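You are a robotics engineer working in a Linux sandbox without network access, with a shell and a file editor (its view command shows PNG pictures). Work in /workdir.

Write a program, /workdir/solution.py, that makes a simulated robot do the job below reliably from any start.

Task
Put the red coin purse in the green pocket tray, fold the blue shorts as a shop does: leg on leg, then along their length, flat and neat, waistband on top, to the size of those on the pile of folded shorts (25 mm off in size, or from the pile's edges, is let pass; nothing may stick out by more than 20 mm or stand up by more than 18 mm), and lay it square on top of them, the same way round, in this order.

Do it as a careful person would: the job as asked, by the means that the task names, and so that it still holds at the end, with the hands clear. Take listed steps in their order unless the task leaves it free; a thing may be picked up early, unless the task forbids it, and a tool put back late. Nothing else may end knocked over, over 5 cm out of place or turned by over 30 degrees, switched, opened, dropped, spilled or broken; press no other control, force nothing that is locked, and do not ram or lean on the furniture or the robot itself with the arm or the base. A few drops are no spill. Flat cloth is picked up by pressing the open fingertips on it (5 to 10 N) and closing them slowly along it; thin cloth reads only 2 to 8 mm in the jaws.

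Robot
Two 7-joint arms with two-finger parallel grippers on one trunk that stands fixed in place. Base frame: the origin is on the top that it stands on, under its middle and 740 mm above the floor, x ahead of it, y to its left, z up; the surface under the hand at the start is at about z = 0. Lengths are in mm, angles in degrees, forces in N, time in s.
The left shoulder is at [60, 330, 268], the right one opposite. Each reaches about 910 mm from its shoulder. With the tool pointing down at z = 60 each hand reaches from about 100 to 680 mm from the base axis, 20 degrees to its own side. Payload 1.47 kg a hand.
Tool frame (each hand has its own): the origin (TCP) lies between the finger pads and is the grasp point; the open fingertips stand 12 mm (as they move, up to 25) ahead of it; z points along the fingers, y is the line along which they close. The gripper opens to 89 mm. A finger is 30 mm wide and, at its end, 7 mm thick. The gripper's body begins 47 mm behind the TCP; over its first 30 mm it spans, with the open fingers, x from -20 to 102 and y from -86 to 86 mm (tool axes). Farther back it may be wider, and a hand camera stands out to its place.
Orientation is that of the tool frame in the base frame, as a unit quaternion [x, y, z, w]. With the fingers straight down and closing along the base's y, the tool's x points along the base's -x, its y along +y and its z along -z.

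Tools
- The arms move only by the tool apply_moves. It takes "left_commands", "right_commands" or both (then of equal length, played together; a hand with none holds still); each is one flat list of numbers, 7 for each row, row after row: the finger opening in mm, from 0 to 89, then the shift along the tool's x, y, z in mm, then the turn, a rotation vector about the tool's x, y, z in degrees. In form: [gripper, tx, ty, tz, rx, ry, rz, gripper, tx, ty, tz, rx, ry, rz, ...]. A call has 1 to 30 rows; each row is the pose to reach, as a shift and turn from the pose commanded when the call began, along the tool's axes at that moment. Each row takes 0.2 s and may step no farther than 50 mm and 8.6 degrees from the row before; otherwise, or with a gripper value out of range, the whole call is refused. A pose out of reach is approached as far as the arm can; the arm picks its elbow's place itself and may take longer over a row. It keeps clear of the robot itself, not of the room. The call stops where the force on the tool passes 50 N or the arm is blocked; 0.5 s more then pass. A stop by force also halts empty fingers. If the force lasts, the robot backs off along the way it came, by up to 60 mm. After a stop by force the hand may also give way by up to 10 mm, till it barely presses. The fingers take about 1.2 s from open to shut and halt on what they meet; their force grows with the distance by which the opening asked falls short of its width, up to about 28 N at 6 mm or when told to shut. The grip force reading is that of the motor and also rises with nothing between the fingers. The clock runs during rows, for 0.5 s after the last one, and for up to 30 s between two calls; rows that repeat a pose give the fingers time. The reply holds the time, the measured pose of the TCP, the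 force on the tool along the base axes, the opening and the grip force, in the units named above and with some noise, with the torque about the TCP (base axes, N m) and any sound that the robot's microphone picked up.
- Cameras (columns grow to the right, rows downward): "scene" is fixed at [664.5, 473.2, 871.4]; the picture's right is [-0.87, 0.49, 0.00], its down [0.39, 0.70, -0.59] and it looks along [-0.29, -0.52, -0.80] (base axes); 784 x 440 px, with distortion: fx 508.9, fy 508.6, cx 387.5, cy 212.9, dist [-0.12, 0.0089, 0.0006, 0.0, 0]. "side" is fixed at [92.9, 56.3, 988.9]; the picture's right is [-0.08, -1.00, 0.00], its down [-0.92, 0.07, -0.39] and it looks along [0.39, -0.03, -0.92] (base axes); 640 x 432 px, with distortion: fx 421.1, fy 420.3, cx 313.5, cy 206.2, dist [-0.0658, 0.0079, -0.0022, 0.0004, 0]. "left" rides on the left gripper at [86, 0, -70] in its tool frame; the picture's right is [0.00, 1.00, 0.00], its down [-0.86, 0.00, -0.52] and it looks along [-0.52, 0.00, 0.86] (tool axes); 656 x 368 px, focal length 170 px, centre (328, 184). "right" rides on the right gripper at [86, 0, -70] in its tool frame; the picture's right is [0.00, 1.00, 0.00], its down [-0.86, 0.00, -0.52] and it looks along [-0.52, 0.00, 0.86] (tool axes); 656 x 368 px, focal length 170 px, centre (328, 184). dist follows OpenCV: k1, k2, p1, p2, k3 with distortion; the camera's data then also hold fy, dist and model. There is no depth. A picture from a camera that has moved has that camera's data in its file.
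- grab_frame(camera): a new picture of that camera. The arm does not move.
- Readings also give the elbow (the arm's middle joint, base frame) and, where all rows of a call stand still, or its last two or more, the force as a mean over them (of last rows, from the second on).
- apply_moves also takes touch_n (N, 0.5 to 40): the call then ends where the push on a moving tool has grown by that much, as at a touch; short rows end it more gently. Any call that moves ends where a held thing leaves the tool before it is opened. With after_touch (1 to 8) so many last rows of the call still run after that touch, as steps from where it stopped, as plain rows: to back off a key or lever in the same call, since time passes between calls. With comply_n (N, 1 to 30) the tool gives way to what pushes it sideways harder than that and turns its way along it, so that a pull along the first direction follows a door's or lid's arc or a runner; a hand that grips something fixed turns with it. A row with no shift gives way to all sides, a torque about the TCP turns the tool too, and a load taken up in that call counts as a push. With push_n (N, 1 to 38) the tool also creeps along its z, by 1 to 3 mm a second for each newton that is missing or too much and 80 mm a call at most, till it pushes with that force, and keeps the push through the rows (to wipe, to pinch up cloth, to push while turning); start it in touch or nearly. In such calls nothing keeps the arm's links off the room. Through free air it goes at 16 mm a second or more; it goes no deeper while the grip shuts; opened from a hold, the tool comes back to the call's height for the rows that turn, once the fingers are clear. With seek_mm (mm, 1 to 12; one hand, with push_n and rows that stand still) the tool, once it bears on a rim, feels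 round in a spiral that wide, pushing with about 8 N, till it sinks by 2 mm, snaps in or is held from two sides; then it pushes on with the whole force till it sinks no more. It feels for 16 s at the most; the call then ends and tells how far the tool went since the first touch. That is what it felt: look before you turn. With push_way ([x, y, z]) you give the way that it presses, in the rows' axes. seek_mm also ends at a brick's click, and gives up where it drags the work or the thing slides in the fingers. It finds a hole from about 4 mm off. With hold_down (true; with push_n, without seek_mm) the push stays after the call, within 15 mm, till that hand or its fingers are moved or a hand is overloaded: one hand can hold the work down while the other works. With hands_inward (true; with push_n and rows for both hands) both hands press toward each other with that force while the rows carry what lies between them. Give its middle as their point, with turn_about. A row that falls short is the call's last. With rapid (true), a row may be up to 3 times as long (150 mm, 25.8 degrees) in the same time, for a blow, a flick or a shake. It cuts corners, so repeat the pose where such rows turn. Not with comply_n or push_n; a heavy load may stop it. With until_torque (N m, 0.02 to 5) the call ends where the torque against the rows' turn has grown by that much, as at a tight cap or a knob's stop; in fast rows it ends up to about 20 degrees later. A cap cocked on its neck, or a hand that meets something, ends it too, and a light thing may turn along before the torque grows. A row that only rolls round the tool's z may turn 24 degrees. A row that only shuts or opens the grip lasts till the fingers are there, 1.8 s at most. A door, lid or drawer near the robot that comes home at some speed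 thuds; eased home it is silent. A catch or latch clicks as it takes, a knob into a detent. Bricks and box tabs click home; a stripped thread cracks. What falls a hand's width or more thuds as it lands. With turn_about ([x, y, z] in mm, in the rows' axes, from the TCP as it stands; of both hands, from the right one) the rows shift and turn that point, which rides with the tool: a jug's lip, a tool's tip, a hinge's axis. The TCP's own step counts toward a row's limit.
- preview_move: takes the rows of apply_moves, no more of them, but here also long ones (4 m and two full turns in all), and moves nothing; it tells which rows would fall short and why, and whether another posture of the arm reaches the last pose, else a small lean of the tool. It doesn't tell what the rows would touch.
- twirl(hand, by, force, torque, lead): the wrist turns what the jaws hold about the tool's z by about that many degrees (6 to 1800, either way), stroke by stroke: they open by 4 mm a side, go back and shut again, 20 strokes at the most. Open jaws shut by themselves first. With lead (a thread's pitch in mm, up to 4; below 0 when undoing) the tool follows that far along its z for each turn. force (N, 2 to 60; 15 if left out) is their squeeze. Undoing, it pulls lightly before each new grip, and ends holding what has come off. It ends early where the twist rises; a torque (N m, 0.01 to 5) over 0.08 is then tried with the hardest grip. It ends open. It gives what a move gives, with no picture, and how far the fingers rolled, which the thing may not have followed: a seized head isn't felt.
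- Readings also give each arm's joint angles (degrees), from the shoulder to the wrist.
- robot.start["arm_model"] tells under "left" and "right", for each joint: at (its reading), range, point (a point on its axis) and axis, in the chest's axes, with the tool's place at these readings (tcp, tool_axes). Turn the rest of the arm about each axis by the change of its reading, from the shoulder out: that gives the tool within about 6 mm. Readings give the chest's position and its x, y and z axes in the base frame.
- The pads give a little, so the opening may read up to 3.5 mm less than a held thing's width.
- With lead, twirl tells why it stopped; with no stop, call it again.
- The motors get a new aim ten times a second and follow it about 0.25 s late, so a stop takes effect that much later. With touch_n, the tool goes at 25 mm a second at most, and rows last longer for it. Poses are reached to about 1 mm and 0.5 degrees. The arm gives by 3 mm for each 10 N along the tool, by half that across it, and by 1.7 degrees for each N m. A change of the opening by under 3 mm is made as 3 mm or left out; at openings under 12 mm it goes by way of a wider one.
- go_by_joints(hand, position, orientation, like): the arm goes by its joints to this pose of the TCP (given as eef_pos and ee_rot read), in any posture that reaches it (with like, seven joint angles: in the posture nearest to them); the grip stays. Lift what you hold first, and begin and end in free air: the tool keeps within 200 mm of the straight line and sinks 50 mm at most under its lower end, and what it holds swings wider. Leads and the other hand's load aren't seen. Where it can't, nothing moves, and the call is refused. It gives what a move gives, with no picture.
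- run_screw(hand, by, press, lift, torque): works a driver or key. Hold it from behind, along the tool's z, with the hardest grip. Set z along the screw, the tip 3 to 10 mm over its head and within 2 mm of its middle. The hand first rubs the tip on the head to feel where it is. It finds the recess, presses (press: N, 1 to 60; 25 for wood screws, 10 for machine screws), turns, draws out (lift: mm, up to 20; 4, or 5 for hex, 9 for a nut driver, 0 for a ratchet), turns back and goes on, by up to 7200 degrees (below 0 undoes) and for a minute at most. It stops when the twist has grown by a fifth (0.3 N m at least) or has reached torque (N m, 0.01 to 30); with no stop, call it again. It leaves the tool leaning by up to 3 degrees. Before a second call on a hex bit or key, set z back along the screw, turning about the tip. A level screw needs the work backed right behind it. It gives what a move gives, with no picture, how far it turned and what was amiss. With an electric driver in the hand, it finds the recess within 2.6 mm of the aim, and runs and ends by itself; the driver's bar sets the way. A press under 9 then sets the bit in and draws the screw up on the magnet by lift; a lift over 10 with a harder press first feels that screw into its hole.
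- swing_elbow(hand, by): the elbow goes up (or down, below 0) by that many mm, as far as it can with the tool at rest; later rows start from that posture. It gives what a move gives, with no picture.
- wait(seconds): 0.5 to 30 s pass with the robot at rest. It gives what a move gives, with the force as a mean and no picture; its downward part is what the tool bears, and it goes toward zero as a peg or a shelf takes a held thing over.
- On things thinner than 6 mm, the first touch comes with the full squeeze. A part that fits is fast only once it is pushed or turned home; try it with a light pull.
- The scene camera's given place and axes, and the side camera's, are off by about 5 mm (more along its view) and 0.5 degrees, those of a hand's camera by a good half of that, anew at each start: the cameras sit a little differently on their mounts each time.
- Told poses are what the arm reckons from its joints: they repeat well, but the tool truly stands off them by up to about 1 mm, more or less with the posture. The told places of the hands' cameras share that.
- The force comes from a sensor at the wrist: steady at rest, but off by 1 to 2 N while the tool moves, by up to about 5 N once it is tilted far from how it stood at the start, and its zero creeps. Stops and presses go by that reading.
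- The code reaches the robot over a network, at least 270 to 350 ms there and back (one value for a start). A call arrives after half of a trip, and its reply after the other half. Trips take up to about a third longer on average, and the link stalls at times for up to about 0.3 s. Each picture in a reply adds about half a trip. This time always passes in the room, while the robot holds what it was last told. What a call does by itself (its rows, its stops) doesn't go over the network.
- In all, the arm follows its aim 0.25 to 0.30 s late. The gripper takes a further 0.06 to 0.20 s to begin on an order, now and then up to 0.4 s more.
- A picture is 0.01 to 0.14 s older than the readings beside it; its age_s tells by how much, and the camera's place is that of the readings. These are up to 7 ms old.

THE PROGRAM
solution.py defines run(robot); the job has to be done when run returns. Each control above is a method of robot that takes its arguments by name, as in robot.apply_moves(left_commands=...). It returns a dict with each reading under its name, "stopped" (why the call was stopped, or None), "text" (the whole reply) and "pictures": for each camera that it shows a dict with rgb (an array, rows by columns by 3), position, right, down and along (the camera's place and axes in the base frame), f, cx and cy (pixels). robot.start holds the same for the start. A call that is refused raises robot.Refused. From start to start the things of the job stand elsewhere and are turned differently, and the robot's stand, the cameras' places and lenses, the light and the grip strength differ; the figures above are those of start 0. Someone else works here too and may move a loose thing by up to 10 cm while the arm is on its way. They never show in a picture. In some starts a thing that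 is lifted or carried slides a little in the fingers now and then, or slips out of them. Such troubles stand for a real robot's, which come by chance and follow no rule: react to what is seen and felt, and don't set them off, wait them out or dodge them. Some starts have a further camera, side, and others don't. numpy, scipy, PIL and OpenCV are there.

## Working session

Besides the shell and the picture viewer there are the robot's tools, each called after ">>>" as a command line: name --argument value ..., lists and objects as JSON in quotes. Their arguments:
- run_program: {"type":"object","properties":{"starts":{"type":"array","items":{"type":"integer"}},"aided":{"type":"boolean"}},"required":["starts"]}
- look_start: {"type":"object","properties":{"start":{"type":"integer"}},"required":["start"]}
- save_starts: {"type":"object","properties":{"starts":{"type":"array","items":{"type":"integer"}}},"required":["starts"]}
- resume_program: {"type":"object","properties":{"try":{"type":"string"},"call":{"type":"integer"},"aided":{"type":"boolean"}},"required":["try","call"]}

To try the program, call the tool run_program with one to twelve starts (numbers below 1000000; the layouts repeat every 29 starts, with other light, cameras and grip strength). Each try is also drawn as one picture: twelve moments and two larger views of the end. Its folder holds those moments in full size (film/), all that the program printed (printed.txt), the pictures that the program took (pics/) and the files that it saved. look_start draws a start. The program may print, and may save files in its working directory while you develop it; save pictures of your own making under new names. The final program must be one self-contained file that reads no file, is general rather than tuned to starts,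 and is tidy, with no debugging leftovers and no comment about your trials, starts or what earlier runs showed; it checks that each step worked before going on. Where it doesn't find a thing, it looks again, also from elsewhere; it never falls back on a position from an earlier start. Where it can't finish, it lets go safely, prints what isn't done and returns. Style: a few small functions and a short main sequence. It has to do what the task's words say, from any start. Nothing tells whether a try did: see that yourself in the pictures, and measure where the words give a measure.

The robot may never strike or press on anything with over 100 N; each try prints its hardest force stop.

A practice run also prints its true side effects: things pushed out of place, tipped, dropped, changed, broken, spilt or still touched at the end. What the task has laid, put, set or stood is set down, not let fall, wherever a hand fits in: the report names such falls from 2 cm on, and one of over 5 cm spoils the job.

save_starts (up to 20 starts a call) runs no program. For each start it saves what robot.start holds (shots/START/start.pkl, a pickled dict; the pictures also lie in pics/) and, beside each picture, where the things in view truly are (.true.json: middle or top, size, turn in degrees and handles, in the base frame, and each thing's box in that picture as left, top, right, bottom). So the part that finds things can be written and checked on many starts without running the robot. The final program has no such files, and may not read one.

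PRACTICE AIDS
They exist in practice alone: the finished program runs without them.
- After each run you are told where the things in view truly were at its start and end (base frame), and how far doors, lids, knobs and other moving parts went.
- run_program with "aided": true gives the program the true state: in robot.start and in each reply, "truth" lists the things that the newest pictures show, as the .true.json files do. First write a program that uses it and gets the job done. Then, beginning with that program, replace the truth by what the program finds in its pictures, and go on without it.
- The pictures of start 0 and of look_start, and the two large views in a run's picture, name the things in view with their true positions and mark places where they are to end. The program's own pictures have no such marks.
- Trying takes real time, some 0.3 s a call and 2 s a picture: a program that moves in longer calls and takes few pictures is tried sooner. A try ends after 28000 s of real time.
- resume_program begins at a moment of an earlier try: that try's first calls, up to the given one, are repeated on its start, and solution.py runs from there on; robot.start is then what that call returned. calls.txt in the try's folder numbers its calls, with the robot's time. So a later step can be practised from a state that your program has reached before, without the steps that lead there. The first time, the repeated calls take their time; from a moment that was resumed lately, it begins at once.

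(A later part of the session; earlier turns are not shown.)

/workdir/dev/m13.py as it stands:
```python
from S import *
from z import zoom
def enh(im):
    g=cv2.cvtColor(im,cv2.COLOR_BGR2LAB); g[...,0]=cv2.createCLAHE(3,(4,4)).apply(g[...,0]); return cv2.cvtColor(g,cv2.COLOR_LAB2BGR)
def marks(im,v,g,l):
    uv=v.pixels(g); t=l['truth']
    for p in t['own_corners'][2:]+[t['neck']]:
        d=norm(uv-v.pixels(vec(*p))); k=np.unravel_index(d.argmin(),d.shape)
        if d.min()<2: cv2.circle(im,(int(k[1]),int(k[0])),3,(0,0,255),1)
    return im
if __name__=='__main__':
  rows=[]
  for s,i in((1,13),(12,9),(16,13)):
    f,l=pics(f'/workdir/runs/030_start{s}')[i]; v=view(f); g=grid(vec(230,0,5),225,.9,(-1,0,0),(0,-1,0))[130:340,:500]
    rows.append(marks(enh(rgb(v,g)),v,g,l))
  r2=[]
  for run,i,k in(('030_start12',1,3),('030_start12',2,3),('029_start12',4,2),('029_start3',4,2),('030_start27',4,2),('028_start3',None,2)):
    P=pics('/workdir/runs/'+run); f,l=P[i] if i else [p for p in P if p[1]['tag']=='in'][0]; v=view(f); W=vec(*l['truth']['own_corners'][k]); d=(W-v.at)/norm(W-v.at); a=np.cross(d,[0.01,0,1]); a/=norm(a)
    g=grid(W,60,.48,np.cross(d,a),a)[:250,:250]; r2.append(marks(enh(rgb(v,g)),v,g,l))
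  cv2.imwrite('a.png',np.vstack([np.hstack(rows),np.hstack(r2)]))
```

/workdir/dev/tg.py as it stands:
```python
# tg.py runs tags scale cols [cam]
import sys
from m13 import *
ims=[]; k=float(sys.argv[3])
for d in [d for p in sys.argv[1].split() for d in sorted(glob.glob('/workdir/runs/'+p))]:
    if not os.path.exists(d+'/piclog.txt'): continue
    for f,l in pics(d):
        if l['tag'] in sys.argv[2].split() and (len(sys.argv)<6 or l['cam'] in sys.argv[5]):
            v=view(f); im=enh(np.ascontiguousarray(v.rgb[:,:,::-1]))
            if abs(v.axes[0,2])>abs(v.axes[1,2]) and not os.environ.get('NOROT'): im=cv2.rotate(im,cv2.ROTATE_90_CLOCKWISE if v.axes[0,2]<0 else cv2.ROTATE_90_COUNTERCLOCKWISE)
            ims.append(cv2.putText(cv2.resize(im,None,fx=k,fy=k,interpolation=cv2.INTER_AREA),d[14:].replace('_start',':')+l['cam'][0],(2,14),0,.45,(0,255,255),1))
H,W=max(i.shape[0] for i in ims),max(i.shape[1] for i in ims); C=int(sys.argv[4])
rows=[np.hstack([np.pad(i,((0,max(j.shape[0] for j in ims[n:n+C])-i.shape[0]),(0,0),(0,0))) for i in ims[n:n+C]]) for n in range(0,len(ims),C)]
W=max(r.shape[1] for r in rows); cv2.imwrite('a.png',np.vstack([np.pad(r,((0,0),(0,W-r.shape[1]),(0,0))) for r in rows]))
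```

View /workdir/dev/a.png

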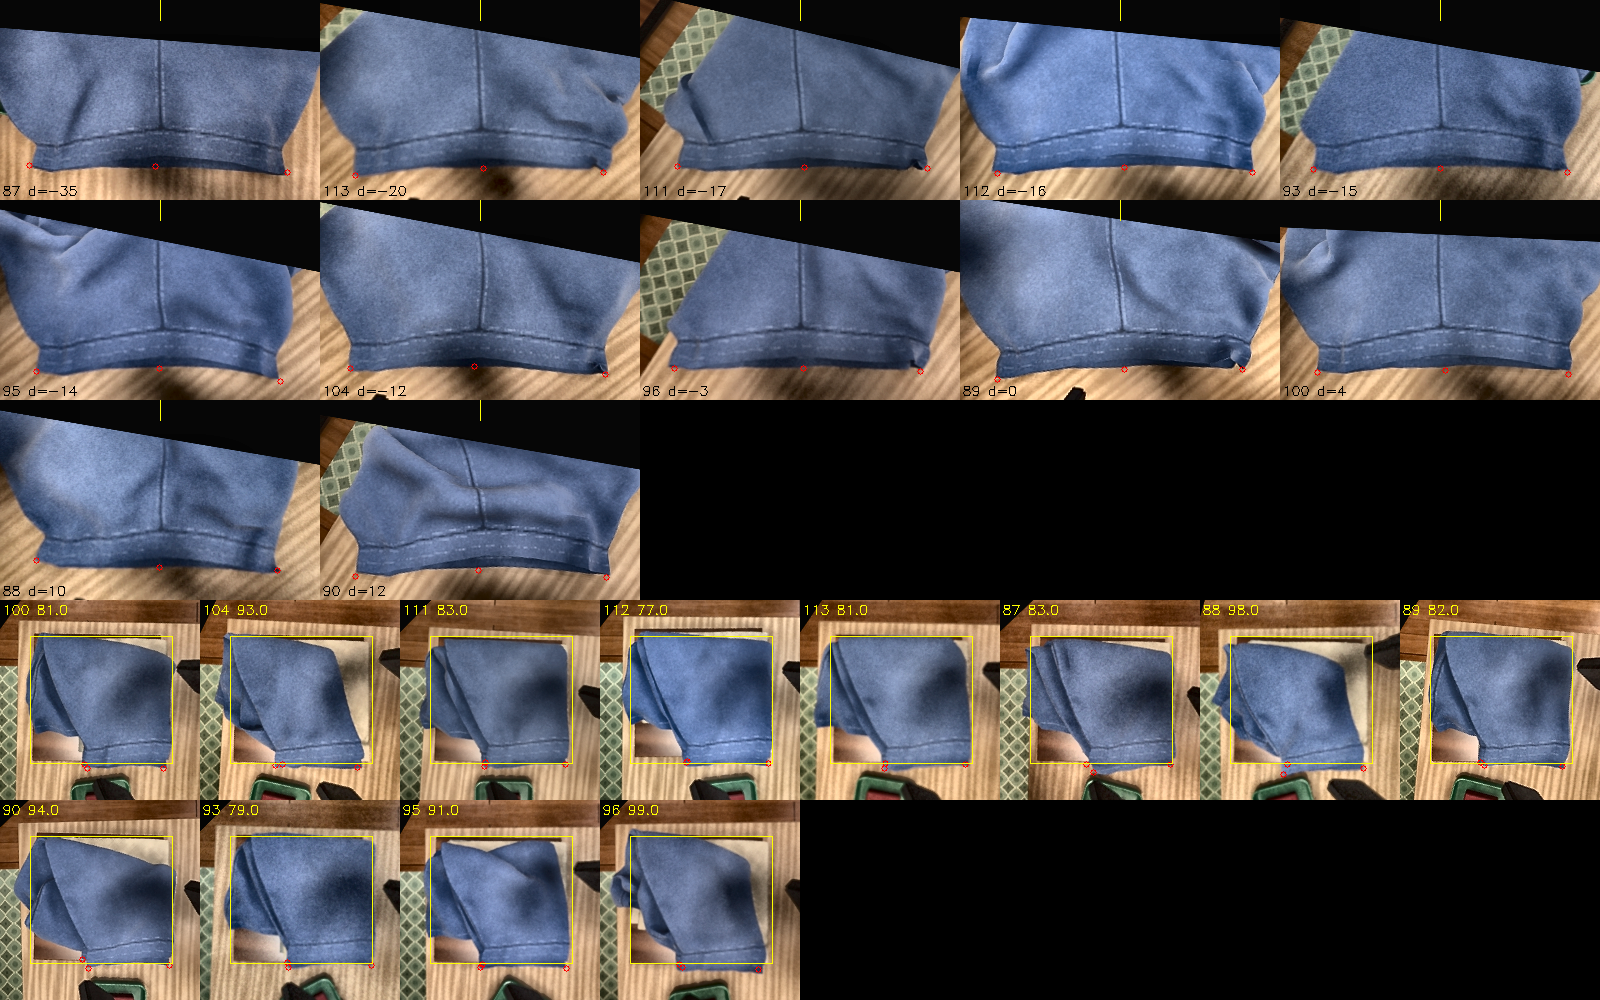

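```bash
cd /workdir/dev; sed -E 's/ \[[0-9]+s t=[0-9]+\]//; s/ q\(.*\)//; s/ F\([^)]*\)//' ../runs/124_start113/log.txt | grep -E "^#[0-9]+ (pick_purse|stow_purse|set_down)" | cut -c1-70 | paste -sd'|'; python3 tg.py '124_start104 124_start88 124_start96 124_start93' 'take_middle tent r0 r3' 0.55 4
```

```text
#6 pick_purse* R(326 -288 130) o=88.9 |#9 pick_purse R(325 -289 51) o=81.9 |#10 pick_purse R(327 -289 26) o=81.9 |#11 pick_purse R(327 -289 26) o=47.9 |#12 stow_purse R(431 -41 177) o=8.0: the held thing left the tool; the|#13 set_down |#14 set_down R(431 -41 177) o=19.9 |#15 stow_purse R(431 -40 170) o=88.9 |#20 pick_purse* R(451 91 130) o=88.9 |#23 pick_purse R(451 94 51) o=81.9 |#24 pick_purse R(452 92 25) o=81.9 |#25 pick_purse R(452 92 26) o=47.9 |#26 stow_purse R(437 -25 180) o=47.9 |#28 stow_purse R(438 -23 50) o=47.9 |#29 stow_purse R(438 -23 30) o=47.9: the force on the tool changed by |#30 stow_purse R(438 -23 30) o=64.0 |#31 stow_purse R(437 -24 170) o=88.9 
```

View /workdir/dev/a.png

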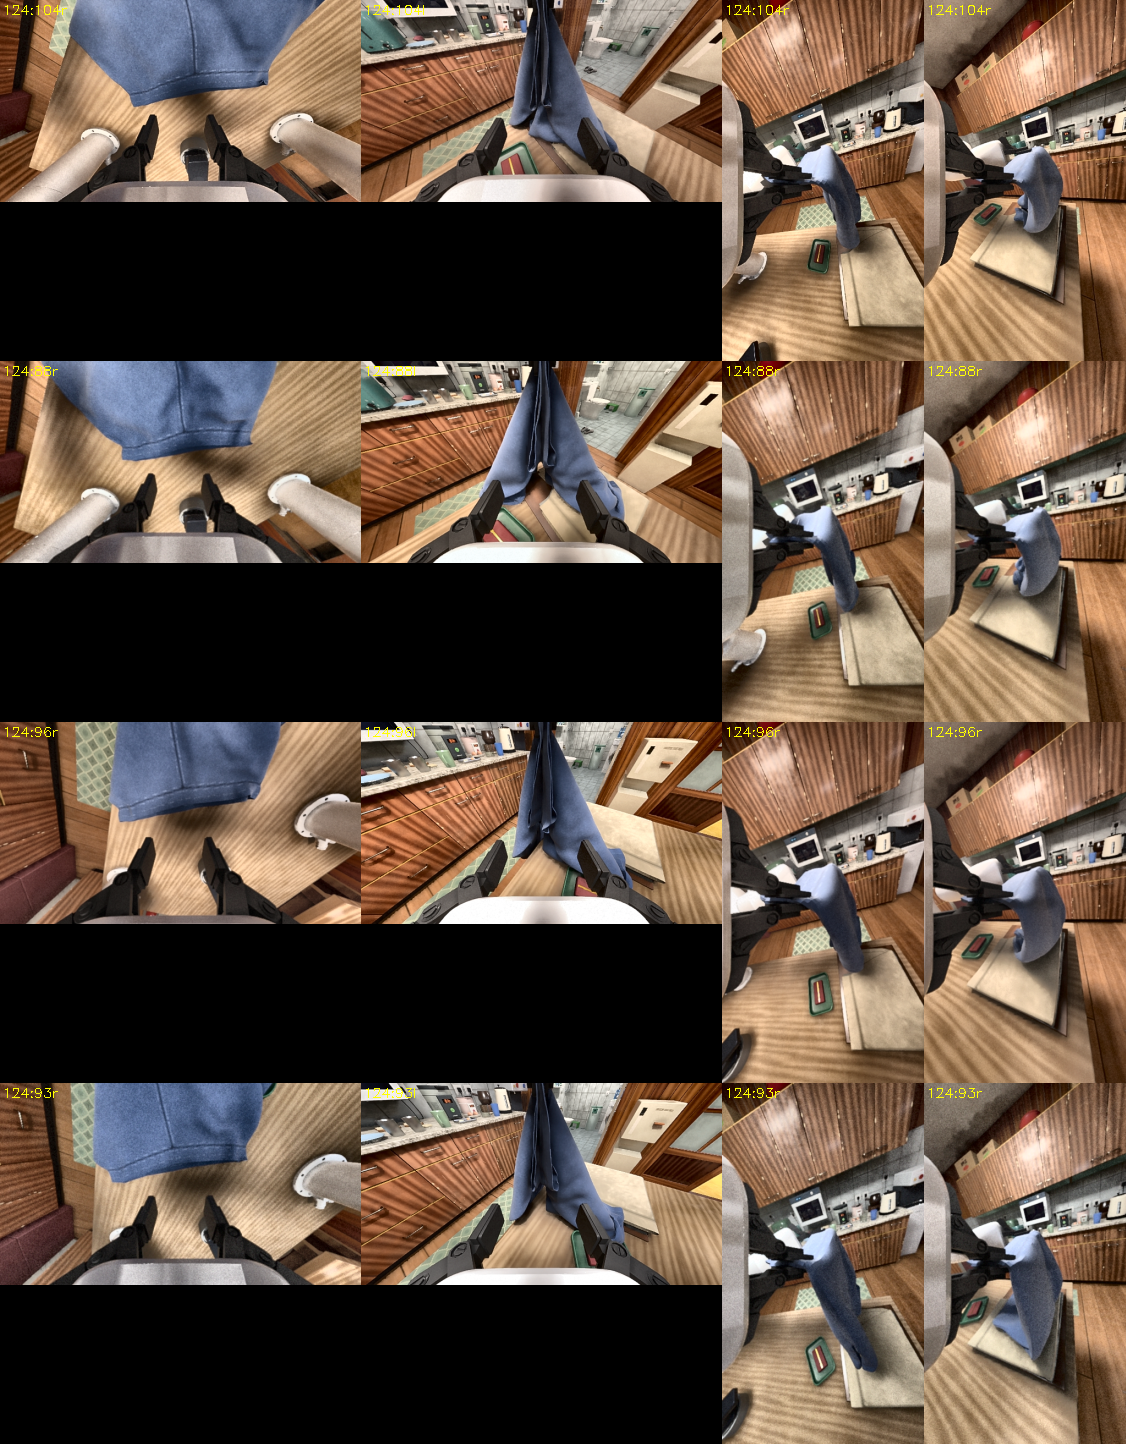

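```bash
cd /workdir/src; wc -l *.py; cat a_base.py b_find.py
```

```text
  347 a_base.py
  152 b_find.py
  105 c_corner.py
   92 d_hang.py
   57 dbg.py
   81 e_band.py
    7 ed.py
   91 f_fold.py
   25 x1.py
    5 x10.py
    7 x11.py
   10 x12.py
   14 x13.py
   14 x14.py
   15 x15.py
    7 x16.py
   13 x17.py
   18 x18.py
   12 x19.py
   10 x2.py
   16 x3.py
   22 x4.py
   17 x5.py
   21 x6.py
    2 x7.py
   15 x8.py
   10 x9.py
   44 xh.py
 1229 total
"""Puts the purse in the tray, folds the shorts as a shop does and lays them on the pile.

Lengths are in mm, angles in degrees and places in the base frame.
"""
from collections import namedtuple
from itertools import product

import cv2
import numpy as np
from scipy import ndimage
from scipy.spatial.transform import Rotation

HANDS = ("left", "right")
OTHER = {"left": "right", "right": "left"}
SIDE = {"left": 1, "right": -1}
UP = np.array([0.0, 0.0, 1.0])
OPEN, SHUT = 89, 0
TIP = 24                                  # shut fingertips, ahead of the TCP
CAMERA = np.array([86.0, 0.0, -70.0])     # hand camera in the tool frame
CAMERA_LEAN = 31                          # angle between its view and the fingers

Pose = namedtuple("Pose", "at rot grip", defaults=(None, None, None))   # None: as before
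Blob = namedtuple("Blob", "at size yaw outline whole")                  # yaw of the long side


class Trouble(Exception):
    """A step did not work."""


# ---------------------------------------------------------------- geometry

def vec(*xyz):
    return np.array(xyz, float)


def norm(v):
    return np.linalg.norm(v, axis=-1)


def flat(v):
    return v * [1, 1, 0]


def toward(yaw):
    return vec(np.cos(np.radians(yaw)), np.sin(np.radians(yaw)), 0)


def heading(v):
    return float(np.degrees(np.arctan2(v[1], v[0])))


def wrap(angle, period=360):
    return (angle + period / 2) % period - period / 2


def spin(axis, angle):
    return Rotation.from_rotvec(np.asarray(axis, float) * angle, degrees=True)


def tool(yaw, tilt=0, roll=0):
    """Fingers leaning from straight down toward yaw; unrolled, the camera is ahead of them."""
    return spin(UP, yaw) * spin([0, 1, 0], -tilt) * spin([1, 0, 0], 180) * spin(UP, roll)


# ---------------------------------------------------------------- motion

class Arm:
    """Kinematics of one arm, for choosing poses and postures that it can reach."""

    def __init__(self, start, hand):
        model = {key: np.array(value) for key, value in start["arm_model"][hand].items()}
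        self.zero, self.axes, self.tool_axes = model["at"], model["axis"], model["tool_axes"].T
        self.low, self.high = model["range"].T
        self.points = model["point"] + start["chest position"]
        self.tcp = model["tcp"] + start["chest position"]
        self.shoulder, self.side = self.points[0], SIDE[hand]

    def forward(self, angles):
        rot, shift = np.tile(np.eye(3), (len(angles), 1, 1)), np.zeros((len(angles), 3))
        joints, axes = [], []
        for point, axis, turn in zip(self.points, self.axes, (angles - self.zero).T):
            joints.append(rot @ point + shift)
            axes.append(rot @ axis)
            rot = rot @ Rotation.from_rotvec(np.outer(turn, axis), degrees=True).as_matrix()
            shift = joints[-1] - rot @ point
        return rot @ self.tcp + shift, rot @ self.tool_axes, np.stack(joints, 1), np.stack(axes, 1)

    def solve(self, angles, at, rot):
        """Joint angles near the given ones for each pose, and how badly each one fits."""
        ease = vec(1, 1, 0.5, 1, 1, 1, 2)
        for _ in range(35):
            tcp, now, joints, axes = self.forward(angles)
            twist = Rotation.from_matrix(rot @ now.transpose(0, 2, 1)).as_rotvec()
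            error = np.hstack([(at - tcp) / 300, twist])
            jac = np.dstack([np.cross(axes, tcp[:, None] - joints) / 300, axes]) * ease[:, None]
            pull = np.linalg.solve(jac.transpose(0, 2, 1) @ jac + 3e-3 * np.eye(6), error[..., None])
            step = ease * (jac @ pull)[..., 0]
            step /= np.maximum(1, 2.5 * np.abs(step).max(1, keepdims=True))
            angles = np.clip(angles + np.degrees(step), self.low, self.high)
        return angles, 5000 * np.maximum(norm(error) - 0.005, 0) + self.strain(angles, at, rot, joints)

    def strain(self, angles, at, rot, joints):
        """A cost that grows near joint limits, the table, the arms' feet and the trunk."""
        elbow, wrist = joints[:, 3], joints[:, 5]
        parts = np.stack([elbow, (elbow + wrist) / 2, wrist, joints[:, 6],
                          at + rot @ vec(0, 0, -130), at + rot @ vec(50, 0, -90)], 1)
        cost = 2 * np.maximum(80 - parts[..., 2], 0).max(1)
        for foot, top, room in ((self.shoulder, 280, 150), (self.shoulder * [1, -1, 1], 600, 180),
                                (vec(0, 0, 0), 1000, 140)):
            gap = np.hypot(norm(flat(parts - foot)), np.maximum(parts[..., 2] - top, 0))
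            cost += np.maximum(room - gap, 0).max(1)
        slack = np.minimum(angles - self.low, self.high - angles)
        cost += np.maximum(vec(15, 35, 15, 8, 25, 15, 20) - slack, 0).sum(1)
        cost += np.clip(25 - angles[:, 5], 0, 40)     # a straight or back-bent wrist
        return cost + 0.05 * np.abs(angles[:, 2] + 15 * self.side) + 0.02 * np.abs(angles[:, 4])

    def rate(self, ways):
        """For lists of poses, all equally long: the cost of each and its best first posture."""
        seeds = []
        for way in ways:
            bearing = self.axes[0, 2] * heading(way[0].at - way[0].rot.apply([0, 0, 250]) - self.shoulder)
            seeds += [[bearing - 0.6 * upper, -30, upper, 120, fore, 60, 0]
                      for upper in (-45, 0, 45) for fore in (-90, 0, 90)]
        angles, worst, first = np.array(seeds), 0, None
        for poses in zip(*ways):
            angles, cost = self.solve(angles, np.repeat([p.at for p in poses], 9, 0),
                                      np.repeat([p.rot.as_matrix() for p in poses], 9, 0))
            worst, first = np.maximum(worst, cost), angles if first is None else first
        best = worst.reshape(-1, 9).argmin(1) + 9 * np.arange(len(ways))
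        return worst[best], first[best]


def between(a, b, share):
    turn = Rotation.from_rotvec((a.rot.inv() * b.rot).as_rotvec() * share)
    return Pose(a.at + share * (b.at - a.at), a.rot * turn, a.grip + share * (b.grip - a.grip))


def smoothed(path, rows):
    """The path as a running mean, which keeps hanging cloth from swinging."""
    padded = path[:1] * (rows - 1) + path + path[-1:] * (rows - 1)
    spans = [padded[i:i + rows] for i in range(len(path) + rows - 1)]
    return [Pose(np.mean([p.at for p in span], 0), Rotation.concatenate([p.rot for p in span]).mean(),
                 span[-1].grip) for span in spans]


class Rig:
    """The robot, moved by poses in the base frame."""

    def __init__(self, robot):
        self.robot, self.state = robot, robot.start
        self.arms = {hand: Arm(robot.start, hand) for hand in HANDS}
        self.grips = dict.fromkeys(HANDS, OPEN)

    def pose(self, hand):
        return Pose(vec(*self.state[hand + "_eef_pos"]), Rotation.from_quat(self.state[hand + "_ee_rot"]),
                    self.grips[hand])

    def fingertips(self, hand):
        return self.pose(hand).at + self.pose(hand).rot.apply(TIP * UP)

    def opening(self, hand):
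        return self.state[hand + "_opening"]

    def distance(self, hand, place):
        return norm(flat(place - self.arms[hand].shoulder))

    def bearing(self, hand, place):
        return heading(place - self.arms[hand].shoulder)

    def picture(self, camera):
        picture = self.robot.grab_frame(camera=camera)["pictures"][camera]
        return View(picture, self.opening(camera) if camera in HANDS else None)

    def wait(self, seconds):
        self.state = self.robot.wait(seconds=seconds)

    def raise_elbows(self):
        for hand in HANDS:
            try:
                self.state = self.robot.swing_elbow(hand=hand, by=200)
            except self.robot.Refused:
                continue

    def rows(self, hand, poses):
        here = self.pose(hand)
        rows = [[np.clip(here.grip if p.grip is None else p.grip, SHUT, OPEN), *here.rot.inv().apply(p.at - here.at),
                 *(here.rot.inv() * p.rot).as_rotvec(degrees=True)] for p in poses]
        return {hand + "_commands": np.round(rows, 3).ravel().tolist()}

    def reaches(self, hand, poses):
        return f"{hand} hand would fall short" not in self.robot.preview_move(**self.rows(hand, poses))["text"]

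    def paths(self, stages, step):
        """Rows for each hand, such that the hands reach each stage together."""
        paths = {hand: [self.pose(hand)] for hand in stages[0]}
        for stage in stages:
            legs = [(path, path[-1], Pose(*(old if new is None else new for old, new in zip(path[-1], stage[hand]))))
                    for hand, path in paths.items()]
            rows = 1 + int(max(max(norm(b.at - a.at) / step, np.degrees((a.rot.inv() * b.rot).magnitude()) / 8)
                               for _, a, b in legs))
            for path, a, b in legs:
                path += [between(a, b, (row + 1) / rows) for row in range(rows)]
        return paths

    def move_both(self, stages, step=45, calm=1, **feel):
        """Goes through stages, each with a pose for each hand; tells whether a touch ended the move."""
        paths = {hand: smoothed(path, calm)[1:] for hand, path in self.paths(stages, step).items()}
        while any(paths.values()):
            commands, aims = {}, {}
            for hand, path in paths.items():
                part, paths[hand] = path[:30], path[30:]
                commands.update(self.rows(hand, part))
                aims[hand], self.grips[hand] = part[-1].at, part[-1].grip
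            self.state = self.robot.apply_moves(**commands, **feel)
            stop = self.state["stopped"]
            if stop and "touch_n" in feel and "force" in stop:
                return True
            if stop or ("push_n" not in feel and max(norm(self.pose(h).at - aims[h]) for h in aims) > 20):
                raise Trouble(stop or "a hand could not reach its place")
        return False

    def move(self, hand, *poses, **how):
        return self.move_both([{hand: pose} for pose in poses], **how)

    def travel(self, hand, ways, costs=0, detour=True):
        """Goes by the joints to the start of the easiest of these ways, and returns that way."""
        strain, postures = self.arms[hand].rate(ways)
        for i in [i for i in np.argsort(strain + costs) if strain[i] < 70][:9]:
            first, *rest = ways[i]
            try:
                self.state = self.robot.go_by_joints(hand=hand, position=first.at.tolist(),
                                                     orientation=first.rot.as_quat().tolist(),
                                                     like=postures[i].tolist())
            except self.robot.Refused:
                continue
            if norm(self.pose(hand).at - first.at) < 10 and (not rest or self.reaches(hand, rest)):
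                return ways[i]
        if not detour:
            raise Trouble(f"the {hand} arm found no way")
        self.park(hand)
        return self.travel(hand, ways, costs, False)

    def around(self, hand, bearing, distance, height):
        return flat(self.arms[hand].shoulder) + distance * toward(bearing) + height * UP

    def park(self, hand, yaw=10):
        at = self.around(hand, yaw * SIDE[hand], 330, 430)
        if norm(self.pose(hand).at - at) > 20:
            self.travel(hand, [[Pose(at, tool(yaw * SIDE[hand], tilt))] for tilt in (35, 20)], [0, 20], False)

    def look(self, hand, place, height):
        """A picture from the hand's camera, taken as squarely above the place as it can be."""
        ways, costs, bearing = [], [], self.bearing(hand, place)
        for turn in (0, -45, 45, -90, 90):
            for back in (-80, 0, 80, 180):
                rot = tool(bearing + turn, CAMERA_LEAN - 8 + np.degrees(np.arctan2(back, height)))
                ways.append([Pose(place - back * toward(bearing + turn) + height * UP - rot.apply(CAMERA), rot)])
                costs.append(abs(turn) / 15 + abs(back) / 8)
        self.travel(hand, ways, costs)
        return self.picture(hand)


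# ---------------------------------------------------------------- seeing

class View:
    """A picture with its camera's data. Colours are logarithms of red and blue over green."""

    def __init__(self, picture, opening=None):
        self.rgb, self.at = picture["rgb"], vec(*picture["position"])
        self.axes = np.array([picture[name] for name in ("right", "down", "along")], float)
        self.focal = vec(picture["f"], picture.get("fy", picture["f"]))
        self.centre = vec(picture["cx"], picture["cy"])
        self.bend = (0, 0) if picture.get("dist") is None else picture["dist"][:2]
        red, self.light, blue = cv2.split(np.log(cv2.GaussianBlur(self.rgb.astype(np.float32), (0, 0), 0.8) + 6))
        self.red, self.blue = red - self.light, blue - self.light
        self.sight = np.ones_like(red)
        if opening is not None:
            self.hide_gripper(opening / 2)

    def hide_gripper(self, gap):
        tip, rot = TIP - 11 * (2 * gap / OPEN) ** 2, spin([0, 1, 0], CAMERA_LEAN)
        finger = [(x, y, z) for x in (-17, 17) for y, z in ((gap - 1, tip), (gap + 9, tip), (gap + 18, -22),
                                                            (gap + 26, -45), (gap - 3, -45))]
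        for side in (-1, 1):
            up, right, along = rot.apply(np.multiply(finger, [1, side, 1]) - CAMERA).T
            shadow = self.centre + self.focal * np.column_stack([right, -up]) / along[:, None]
            cv2.fillConvexPoly(self.sight, cv2.convexHull(shadow.astype(np.int32)), 0)
        self.sight[int(0.88 * len(self.sight)):] = 0

    def pixels(self, points):
        seen = (points - self.at) @ self.axes.T
        xy = seen[..., :2] / np.maximum(seen[..., 2:], 1e-3)
        square = np.minimum((xy ** 2).sum(-1, keepdims=True), 1.6)
        return self.centre + self.focal * xy * (1 + square * (self.bend[0] + square * self.bend[1]))

    def sample(self, layer, points, outside=-1):
        where = np.clip(self.pixels(points), -9, 9999).astype(np.float32)
        return cv2.remap(layer, where, None, cv2.INTER_LINEAR, borderValue=outside)

    def match(self, colour):
        """Above zero where the picture shows this colour: one of three by name, or a beige by its warmth."""
        if colour == "red":
            return np.minimum(self.red + self.blue - 0.28, self.red - 0.35)
        if colour == "green":
            return np.minimum(-0.25 - self.red - self.blue, -self.red)
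        if colour == "blue":
            return np.minimum(self.blue - 0.06, 0.1 - self.red)
        return np.minimum(0.13 - np.abs(self.red - self.blue - colour), self.light - 4.3)

    def like(self, place):
        """Above zero where the picture shows the colour that it has at this place."""
        red, blue = (layer - np.median(self.sample(layer, grid(place, 80, 4))) for layer in (self.red, self.blue))
        return 0.05 - cv2.GaussianBlur(np.hypot(red, 0.7 * blue), (0, 0), 0.8)

    def shows(self, match, points):
        return (self.sample(match, points) > 0) & (self.sample(self.sight, points) > 0.5)

    def covers(self, points, margin=4):
        inner = ndimage.minimum_filter(self.sight, 2 * margin + 1, mode="constant")
        return self.sample(inner, np.reshape(points, (1, -1, 3))).min() > 0.5


def grid(middle, reach, cell, first=(1, 0, 0), second=(0, 1, 0)):
    """Points of a square patch of a plane, rows along the first axis."""
    steps = np.arange(-reach, reach + cell / 2, cell)
    return middle + steps[:, None, None] * vec(*first) + steps[None, :, None] * vec(*second)


def outlines(mask, points, bridge=3):
    """Outlines of the patches in a mask over a grid, as points in space, largest first."""
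    mask = cv2.morphologyEx(mask.astype(np.uint8), cv2.MORPH_CLOSE,
                            cv2.getStructuringElement(cv2.MORPH_ELLIPSE, (bridge, bridge)))
    found = cv2.findContours(mask, cv2.RETR_EXTERNAL, cv2.CHAIN_APPROX_NONE)[0]
    return [points[c[:, 0, 1], c[:, 0, 0]] for c in sorted(found, key=cv2.contourArea, reverse=True) if len(c) > 12]


def blobs(view, match, points):
    """Patches of one colour on a level grid, each with its smallest rectangle."""
    cell, found = norm(points[0, 1] - points[0, 0]), []
    for outline in outlines(view.shows(match, points), points, 2 * int(6 / cell) + 1):
        (x, y), size, yaw = cv2.minAreaRect(outline[:, :2].astype(np.float32))
        if min(size) > 20:
            found.append(Blob(vec(x, y, outline[0, 2]), vec(max(size), min(size)), yaw + 90 * (size[0] < size[1]),
                              outline, view.covers(outline)))
    return found


Thing = namedtuple("Thing", "name colours height least most")   # bounds of length and width
PURSE = Thing("purse", ("red",), 17, (60, 32), (125, 85))
TRAY = Thing("tray", ("green",), 19, (110, 80), (200, 160))
HEAP = Thing("shorts", ("blue",), 30, (150, 100), (800, 700))
PILE = Thing("pile", (0.34, 0.26, 0.42, 0.5, 0.18), 38, (240, 200), (420, 380))


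def sightings(view, thing, match, points):
    return [b for b in blobs(view, match, points) if (b.size > thing.least).all() and (b.size < thing.most).all()]


def locate(views, thing):
    """The rough place on which most views agree, or None."""
    table, best, place = grid(vec(350, 0, thing.height), 900, 4), 0.5, None
    for view, colour in product(views, thing.colours):
        for blob in sightings(view, thing, view.match(colour), table):
            patch = grid(blob.at, blob.size[1] / 4, 4)
            votes = sum(((v.sample(v.sight, patch) > 0.5) * ((v.sample(v.match(colour), patch) > 0) - 0.3)).mean()
                        for v in views) + 0.2 * blob.whole
            if votes > best and blob.at[0] > -50:
                best, place = votes, blob.at
    return place


def search(rig, thing):
    """Looks over the table from the parked hands, turning them further each time."""
    for yaw in (10, 45, -15):
        for hand in HANDS:
            rig.park(hand, yaw)
        place = locate([rig.picture(camera) for camera in rig.robot.start["pictures"]], thing)
        if place is not None:
            return place
    raise Trouble(f"the {thing.name} could not be found")


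def measure(view, thing, near):
    """The thing as this view shows it near the given place, or None."""
    near = flat(near) + thing.height * UP
    match = view.like(near) if thing is PILE else view.match(thing.colours[0])
    return min(sightings(view, thing, match, grid(near, 300, 1)), key=lambda blob: norm(blob.at - near), default=None)


def inspect(rig, hand, thing, near, height):
    """Measures the thing from right above it; returns the measure and the view."""
    for _ in range(4):
        view = rig.look(hand, near, height)
        blob = measure(view, thing, near)
        if blob and blob.whole and norm(flat(blob.at - near)) < 0.25 * height:
            return blob, view
        near, height = blob.at if blob else search(rig, thing), height + 30
    raise Trouble(f"the {thing.name} could not be measured")


def edge(points):
    """Middle, direction and waviness of the line through these points."""
    middle = points.mean(0)
    _, spread, axes = np.linalg.svd(points - middle, full_matrices=False)
    return middle, axes[0] * np.sign(axes[0] @ (points[-1] - points[0])), spread[1] / np.sqrt(len(points))


class Pile:
    """The pile's own frame: from its middle, x points away from the waistband, y to the left and z up from its top."""

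    def __init__(self, blob):
        def hollow(yaw):      # the waist is narrower than the legs, which leaves one corner empty
            off = spin(UP, -yaw).apply(blob.outline - blob.at)
            return norm(off - [off[:, 0].min(), off[:, 1].max(), 0]).min()

        self.at, self.yaw = blob.at, max(wrap(blob.yaw + np.arange(0, 360, 90)), key=hollow)
        x, y, _ = self.local(blob.outline).T
        far, right = (x > x.max() - 20) & (np.abs(y) < 100), (y < y.min() + 20) & (np.abs(x) < 110)
        self.yaw += np.degrees(np.polyfit(x[right], y[right], 1)[0] - np.polyfit(y[far], x[far], 1)[0]) / 2
        off = self.local(blob.outline)
        self.at, self.size = self.place(*(off.max(0) + off.min(0)) / 2), np.ptp(off, axis=0)

    def place(self, x, y, z):
        return self.at + spin(UP, self.yaw).apply([x, y, z])

    def local(self, points):
        return spin(UP, -self.yaw).apply(points - self.at)


# ---------------------------------------------------------------- purse

def grip_ways(rig, hand, purse, tray):
    """Ways over purse and tray that close across the purse and lay it along the tray."""
    ways, costs = [], []
    for yaw, end, lean in product(purse.yaw + vec(0, 180), tray.yaw + np.arange(0, 360, 90), (0, 10, 20, -12)):
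        if abs(wrap(end - yaw)) < 100:
            rot = spin(toward(rig.bearing(hand, purse.at) + 90), lean) * tool(yaw)
            ways.append([Pose(flat(at) + height * UP, turned) for at, turned in
                         ((purse.at, rot), (tray.at, spin(UP, end - yaw) * rot)) for height in (130, 26 + abs(lean) / 3)])
            costs.append(abs(wrap(end - yaw)) / 30 + abs(wrap(end - tray.yaw, 180)) / 15 + 2 * abs(lean))
    return ways, costs


def pick_purse(rig, hand, purse, tray):
    """Takes the purse, following it if it has moved; returns the way on to the tray."""
    for _ in range(3):
        way = rig.travel(hand, *grip_ways(rig, hand, purse, tray))
        seen = measure(rig.picture(hand), PURSE, purse.at)
        if seen and seen.whole and norm(seen.at - purse.at) < 28 and abs(wrap(seen.yaw - purse.yaw, 180)) < 12:
            grip_at = way[1].at + 0.8 * (seen.at - purse.at)
            rig.move(hand, Pose(grip_at + 25 * UP, grip=82))
            if not rig.move(hand, Pose(grip_at), step=5, touch_n=6) or rig.pose(hand).at[2] < grip_at[2] + 5:
                rig.move(hand, Pose(grip=SHUT))
                if 0.7 * purse.size[1] < rig.opening(hand) < 1.2 * purse.size[1]:
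                    return way
            rig.move(hand, Pose(grip=OPEN), way[0])
        purse = inspect(rig, hand, PURSE, seen.at if seen else purse.at, 260)[0]
    raise Trouble("the purse could not be taken")


def lies_in(purse, tray):
    off = spin(UP, -tray.yaw).apply(purse.outline - tray.at)
    return (np.abs(off[:, :2]) < tray.size / 2).all()


def stow_purse(rig, purse_at, tray_at):
    """Puts the purse in the tray and looks that it lies there; returns the tray."""
    hand = min(HANDS, key=lambda h: sum(abs(rig.distance(h, at) - 430) ** 3 for at in (purse_at, tray_at)))
    rig.park(OTHER[hand])
    for _ in range(5):
        tray, view = inspect(rig, hand, TRAY, tray_at, 280)
        purse = measure(view, PURSE, tray.at)
        if purse and lies_in(purse, tray):
            return tray
        try:
            purse = inspect(rig, hand, PURSE, purse.at if purse else purse_at, 260)[0]
            way = pick_purse(rig, hand, purse, tray)
            rig.move(hand, way[0], Pose(way[2].at + 50 * UP, way[2].rot), step=35)
            seen = measure(rig.picture(hand), TRAY, tray.at)
            tray = seen if seen and norm(seen.at - tray.at) > 25 else tray
            rig.move(hand, Pose(flat(tray.at) + 130 * UP), Pose(flat(tray.at) + 50 * UP))
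            rig.move(hand, Pose(flat(tray.at) + 20 * UP), step=4, touch_n=3)
            rig.move(hand, Pose(grip=rig.opening(hand) + 16))
        except Trouble as trouble:
            print("Trying the purse again:", trouble)
            set_down(rig, hand)
        rig.move(hand, Pose(flat(rig.pose(hand).at) + 110 * UP), Pose(flat(rig.pose(hand).at) + 170 * UP, grip=OPEN))
        tray_at = tray.at
    raise Trouble("the purse is not in the tray")


def set_down(rig, hand):
    """Lowers what the hand still holds till it touches, and lets go."""
    rig.wait(1)
    if rig.grips[hand] == SHUT and rig.opening(hand) > 1.5:
        rig.move(hand, Pose(flat(rig.pose(hand).at) + 26 * UP), step=5, touch_n=4)
    rig.move(hand, Pose(grip=min(OPEN, rig.opening(hand) + 20)))
```

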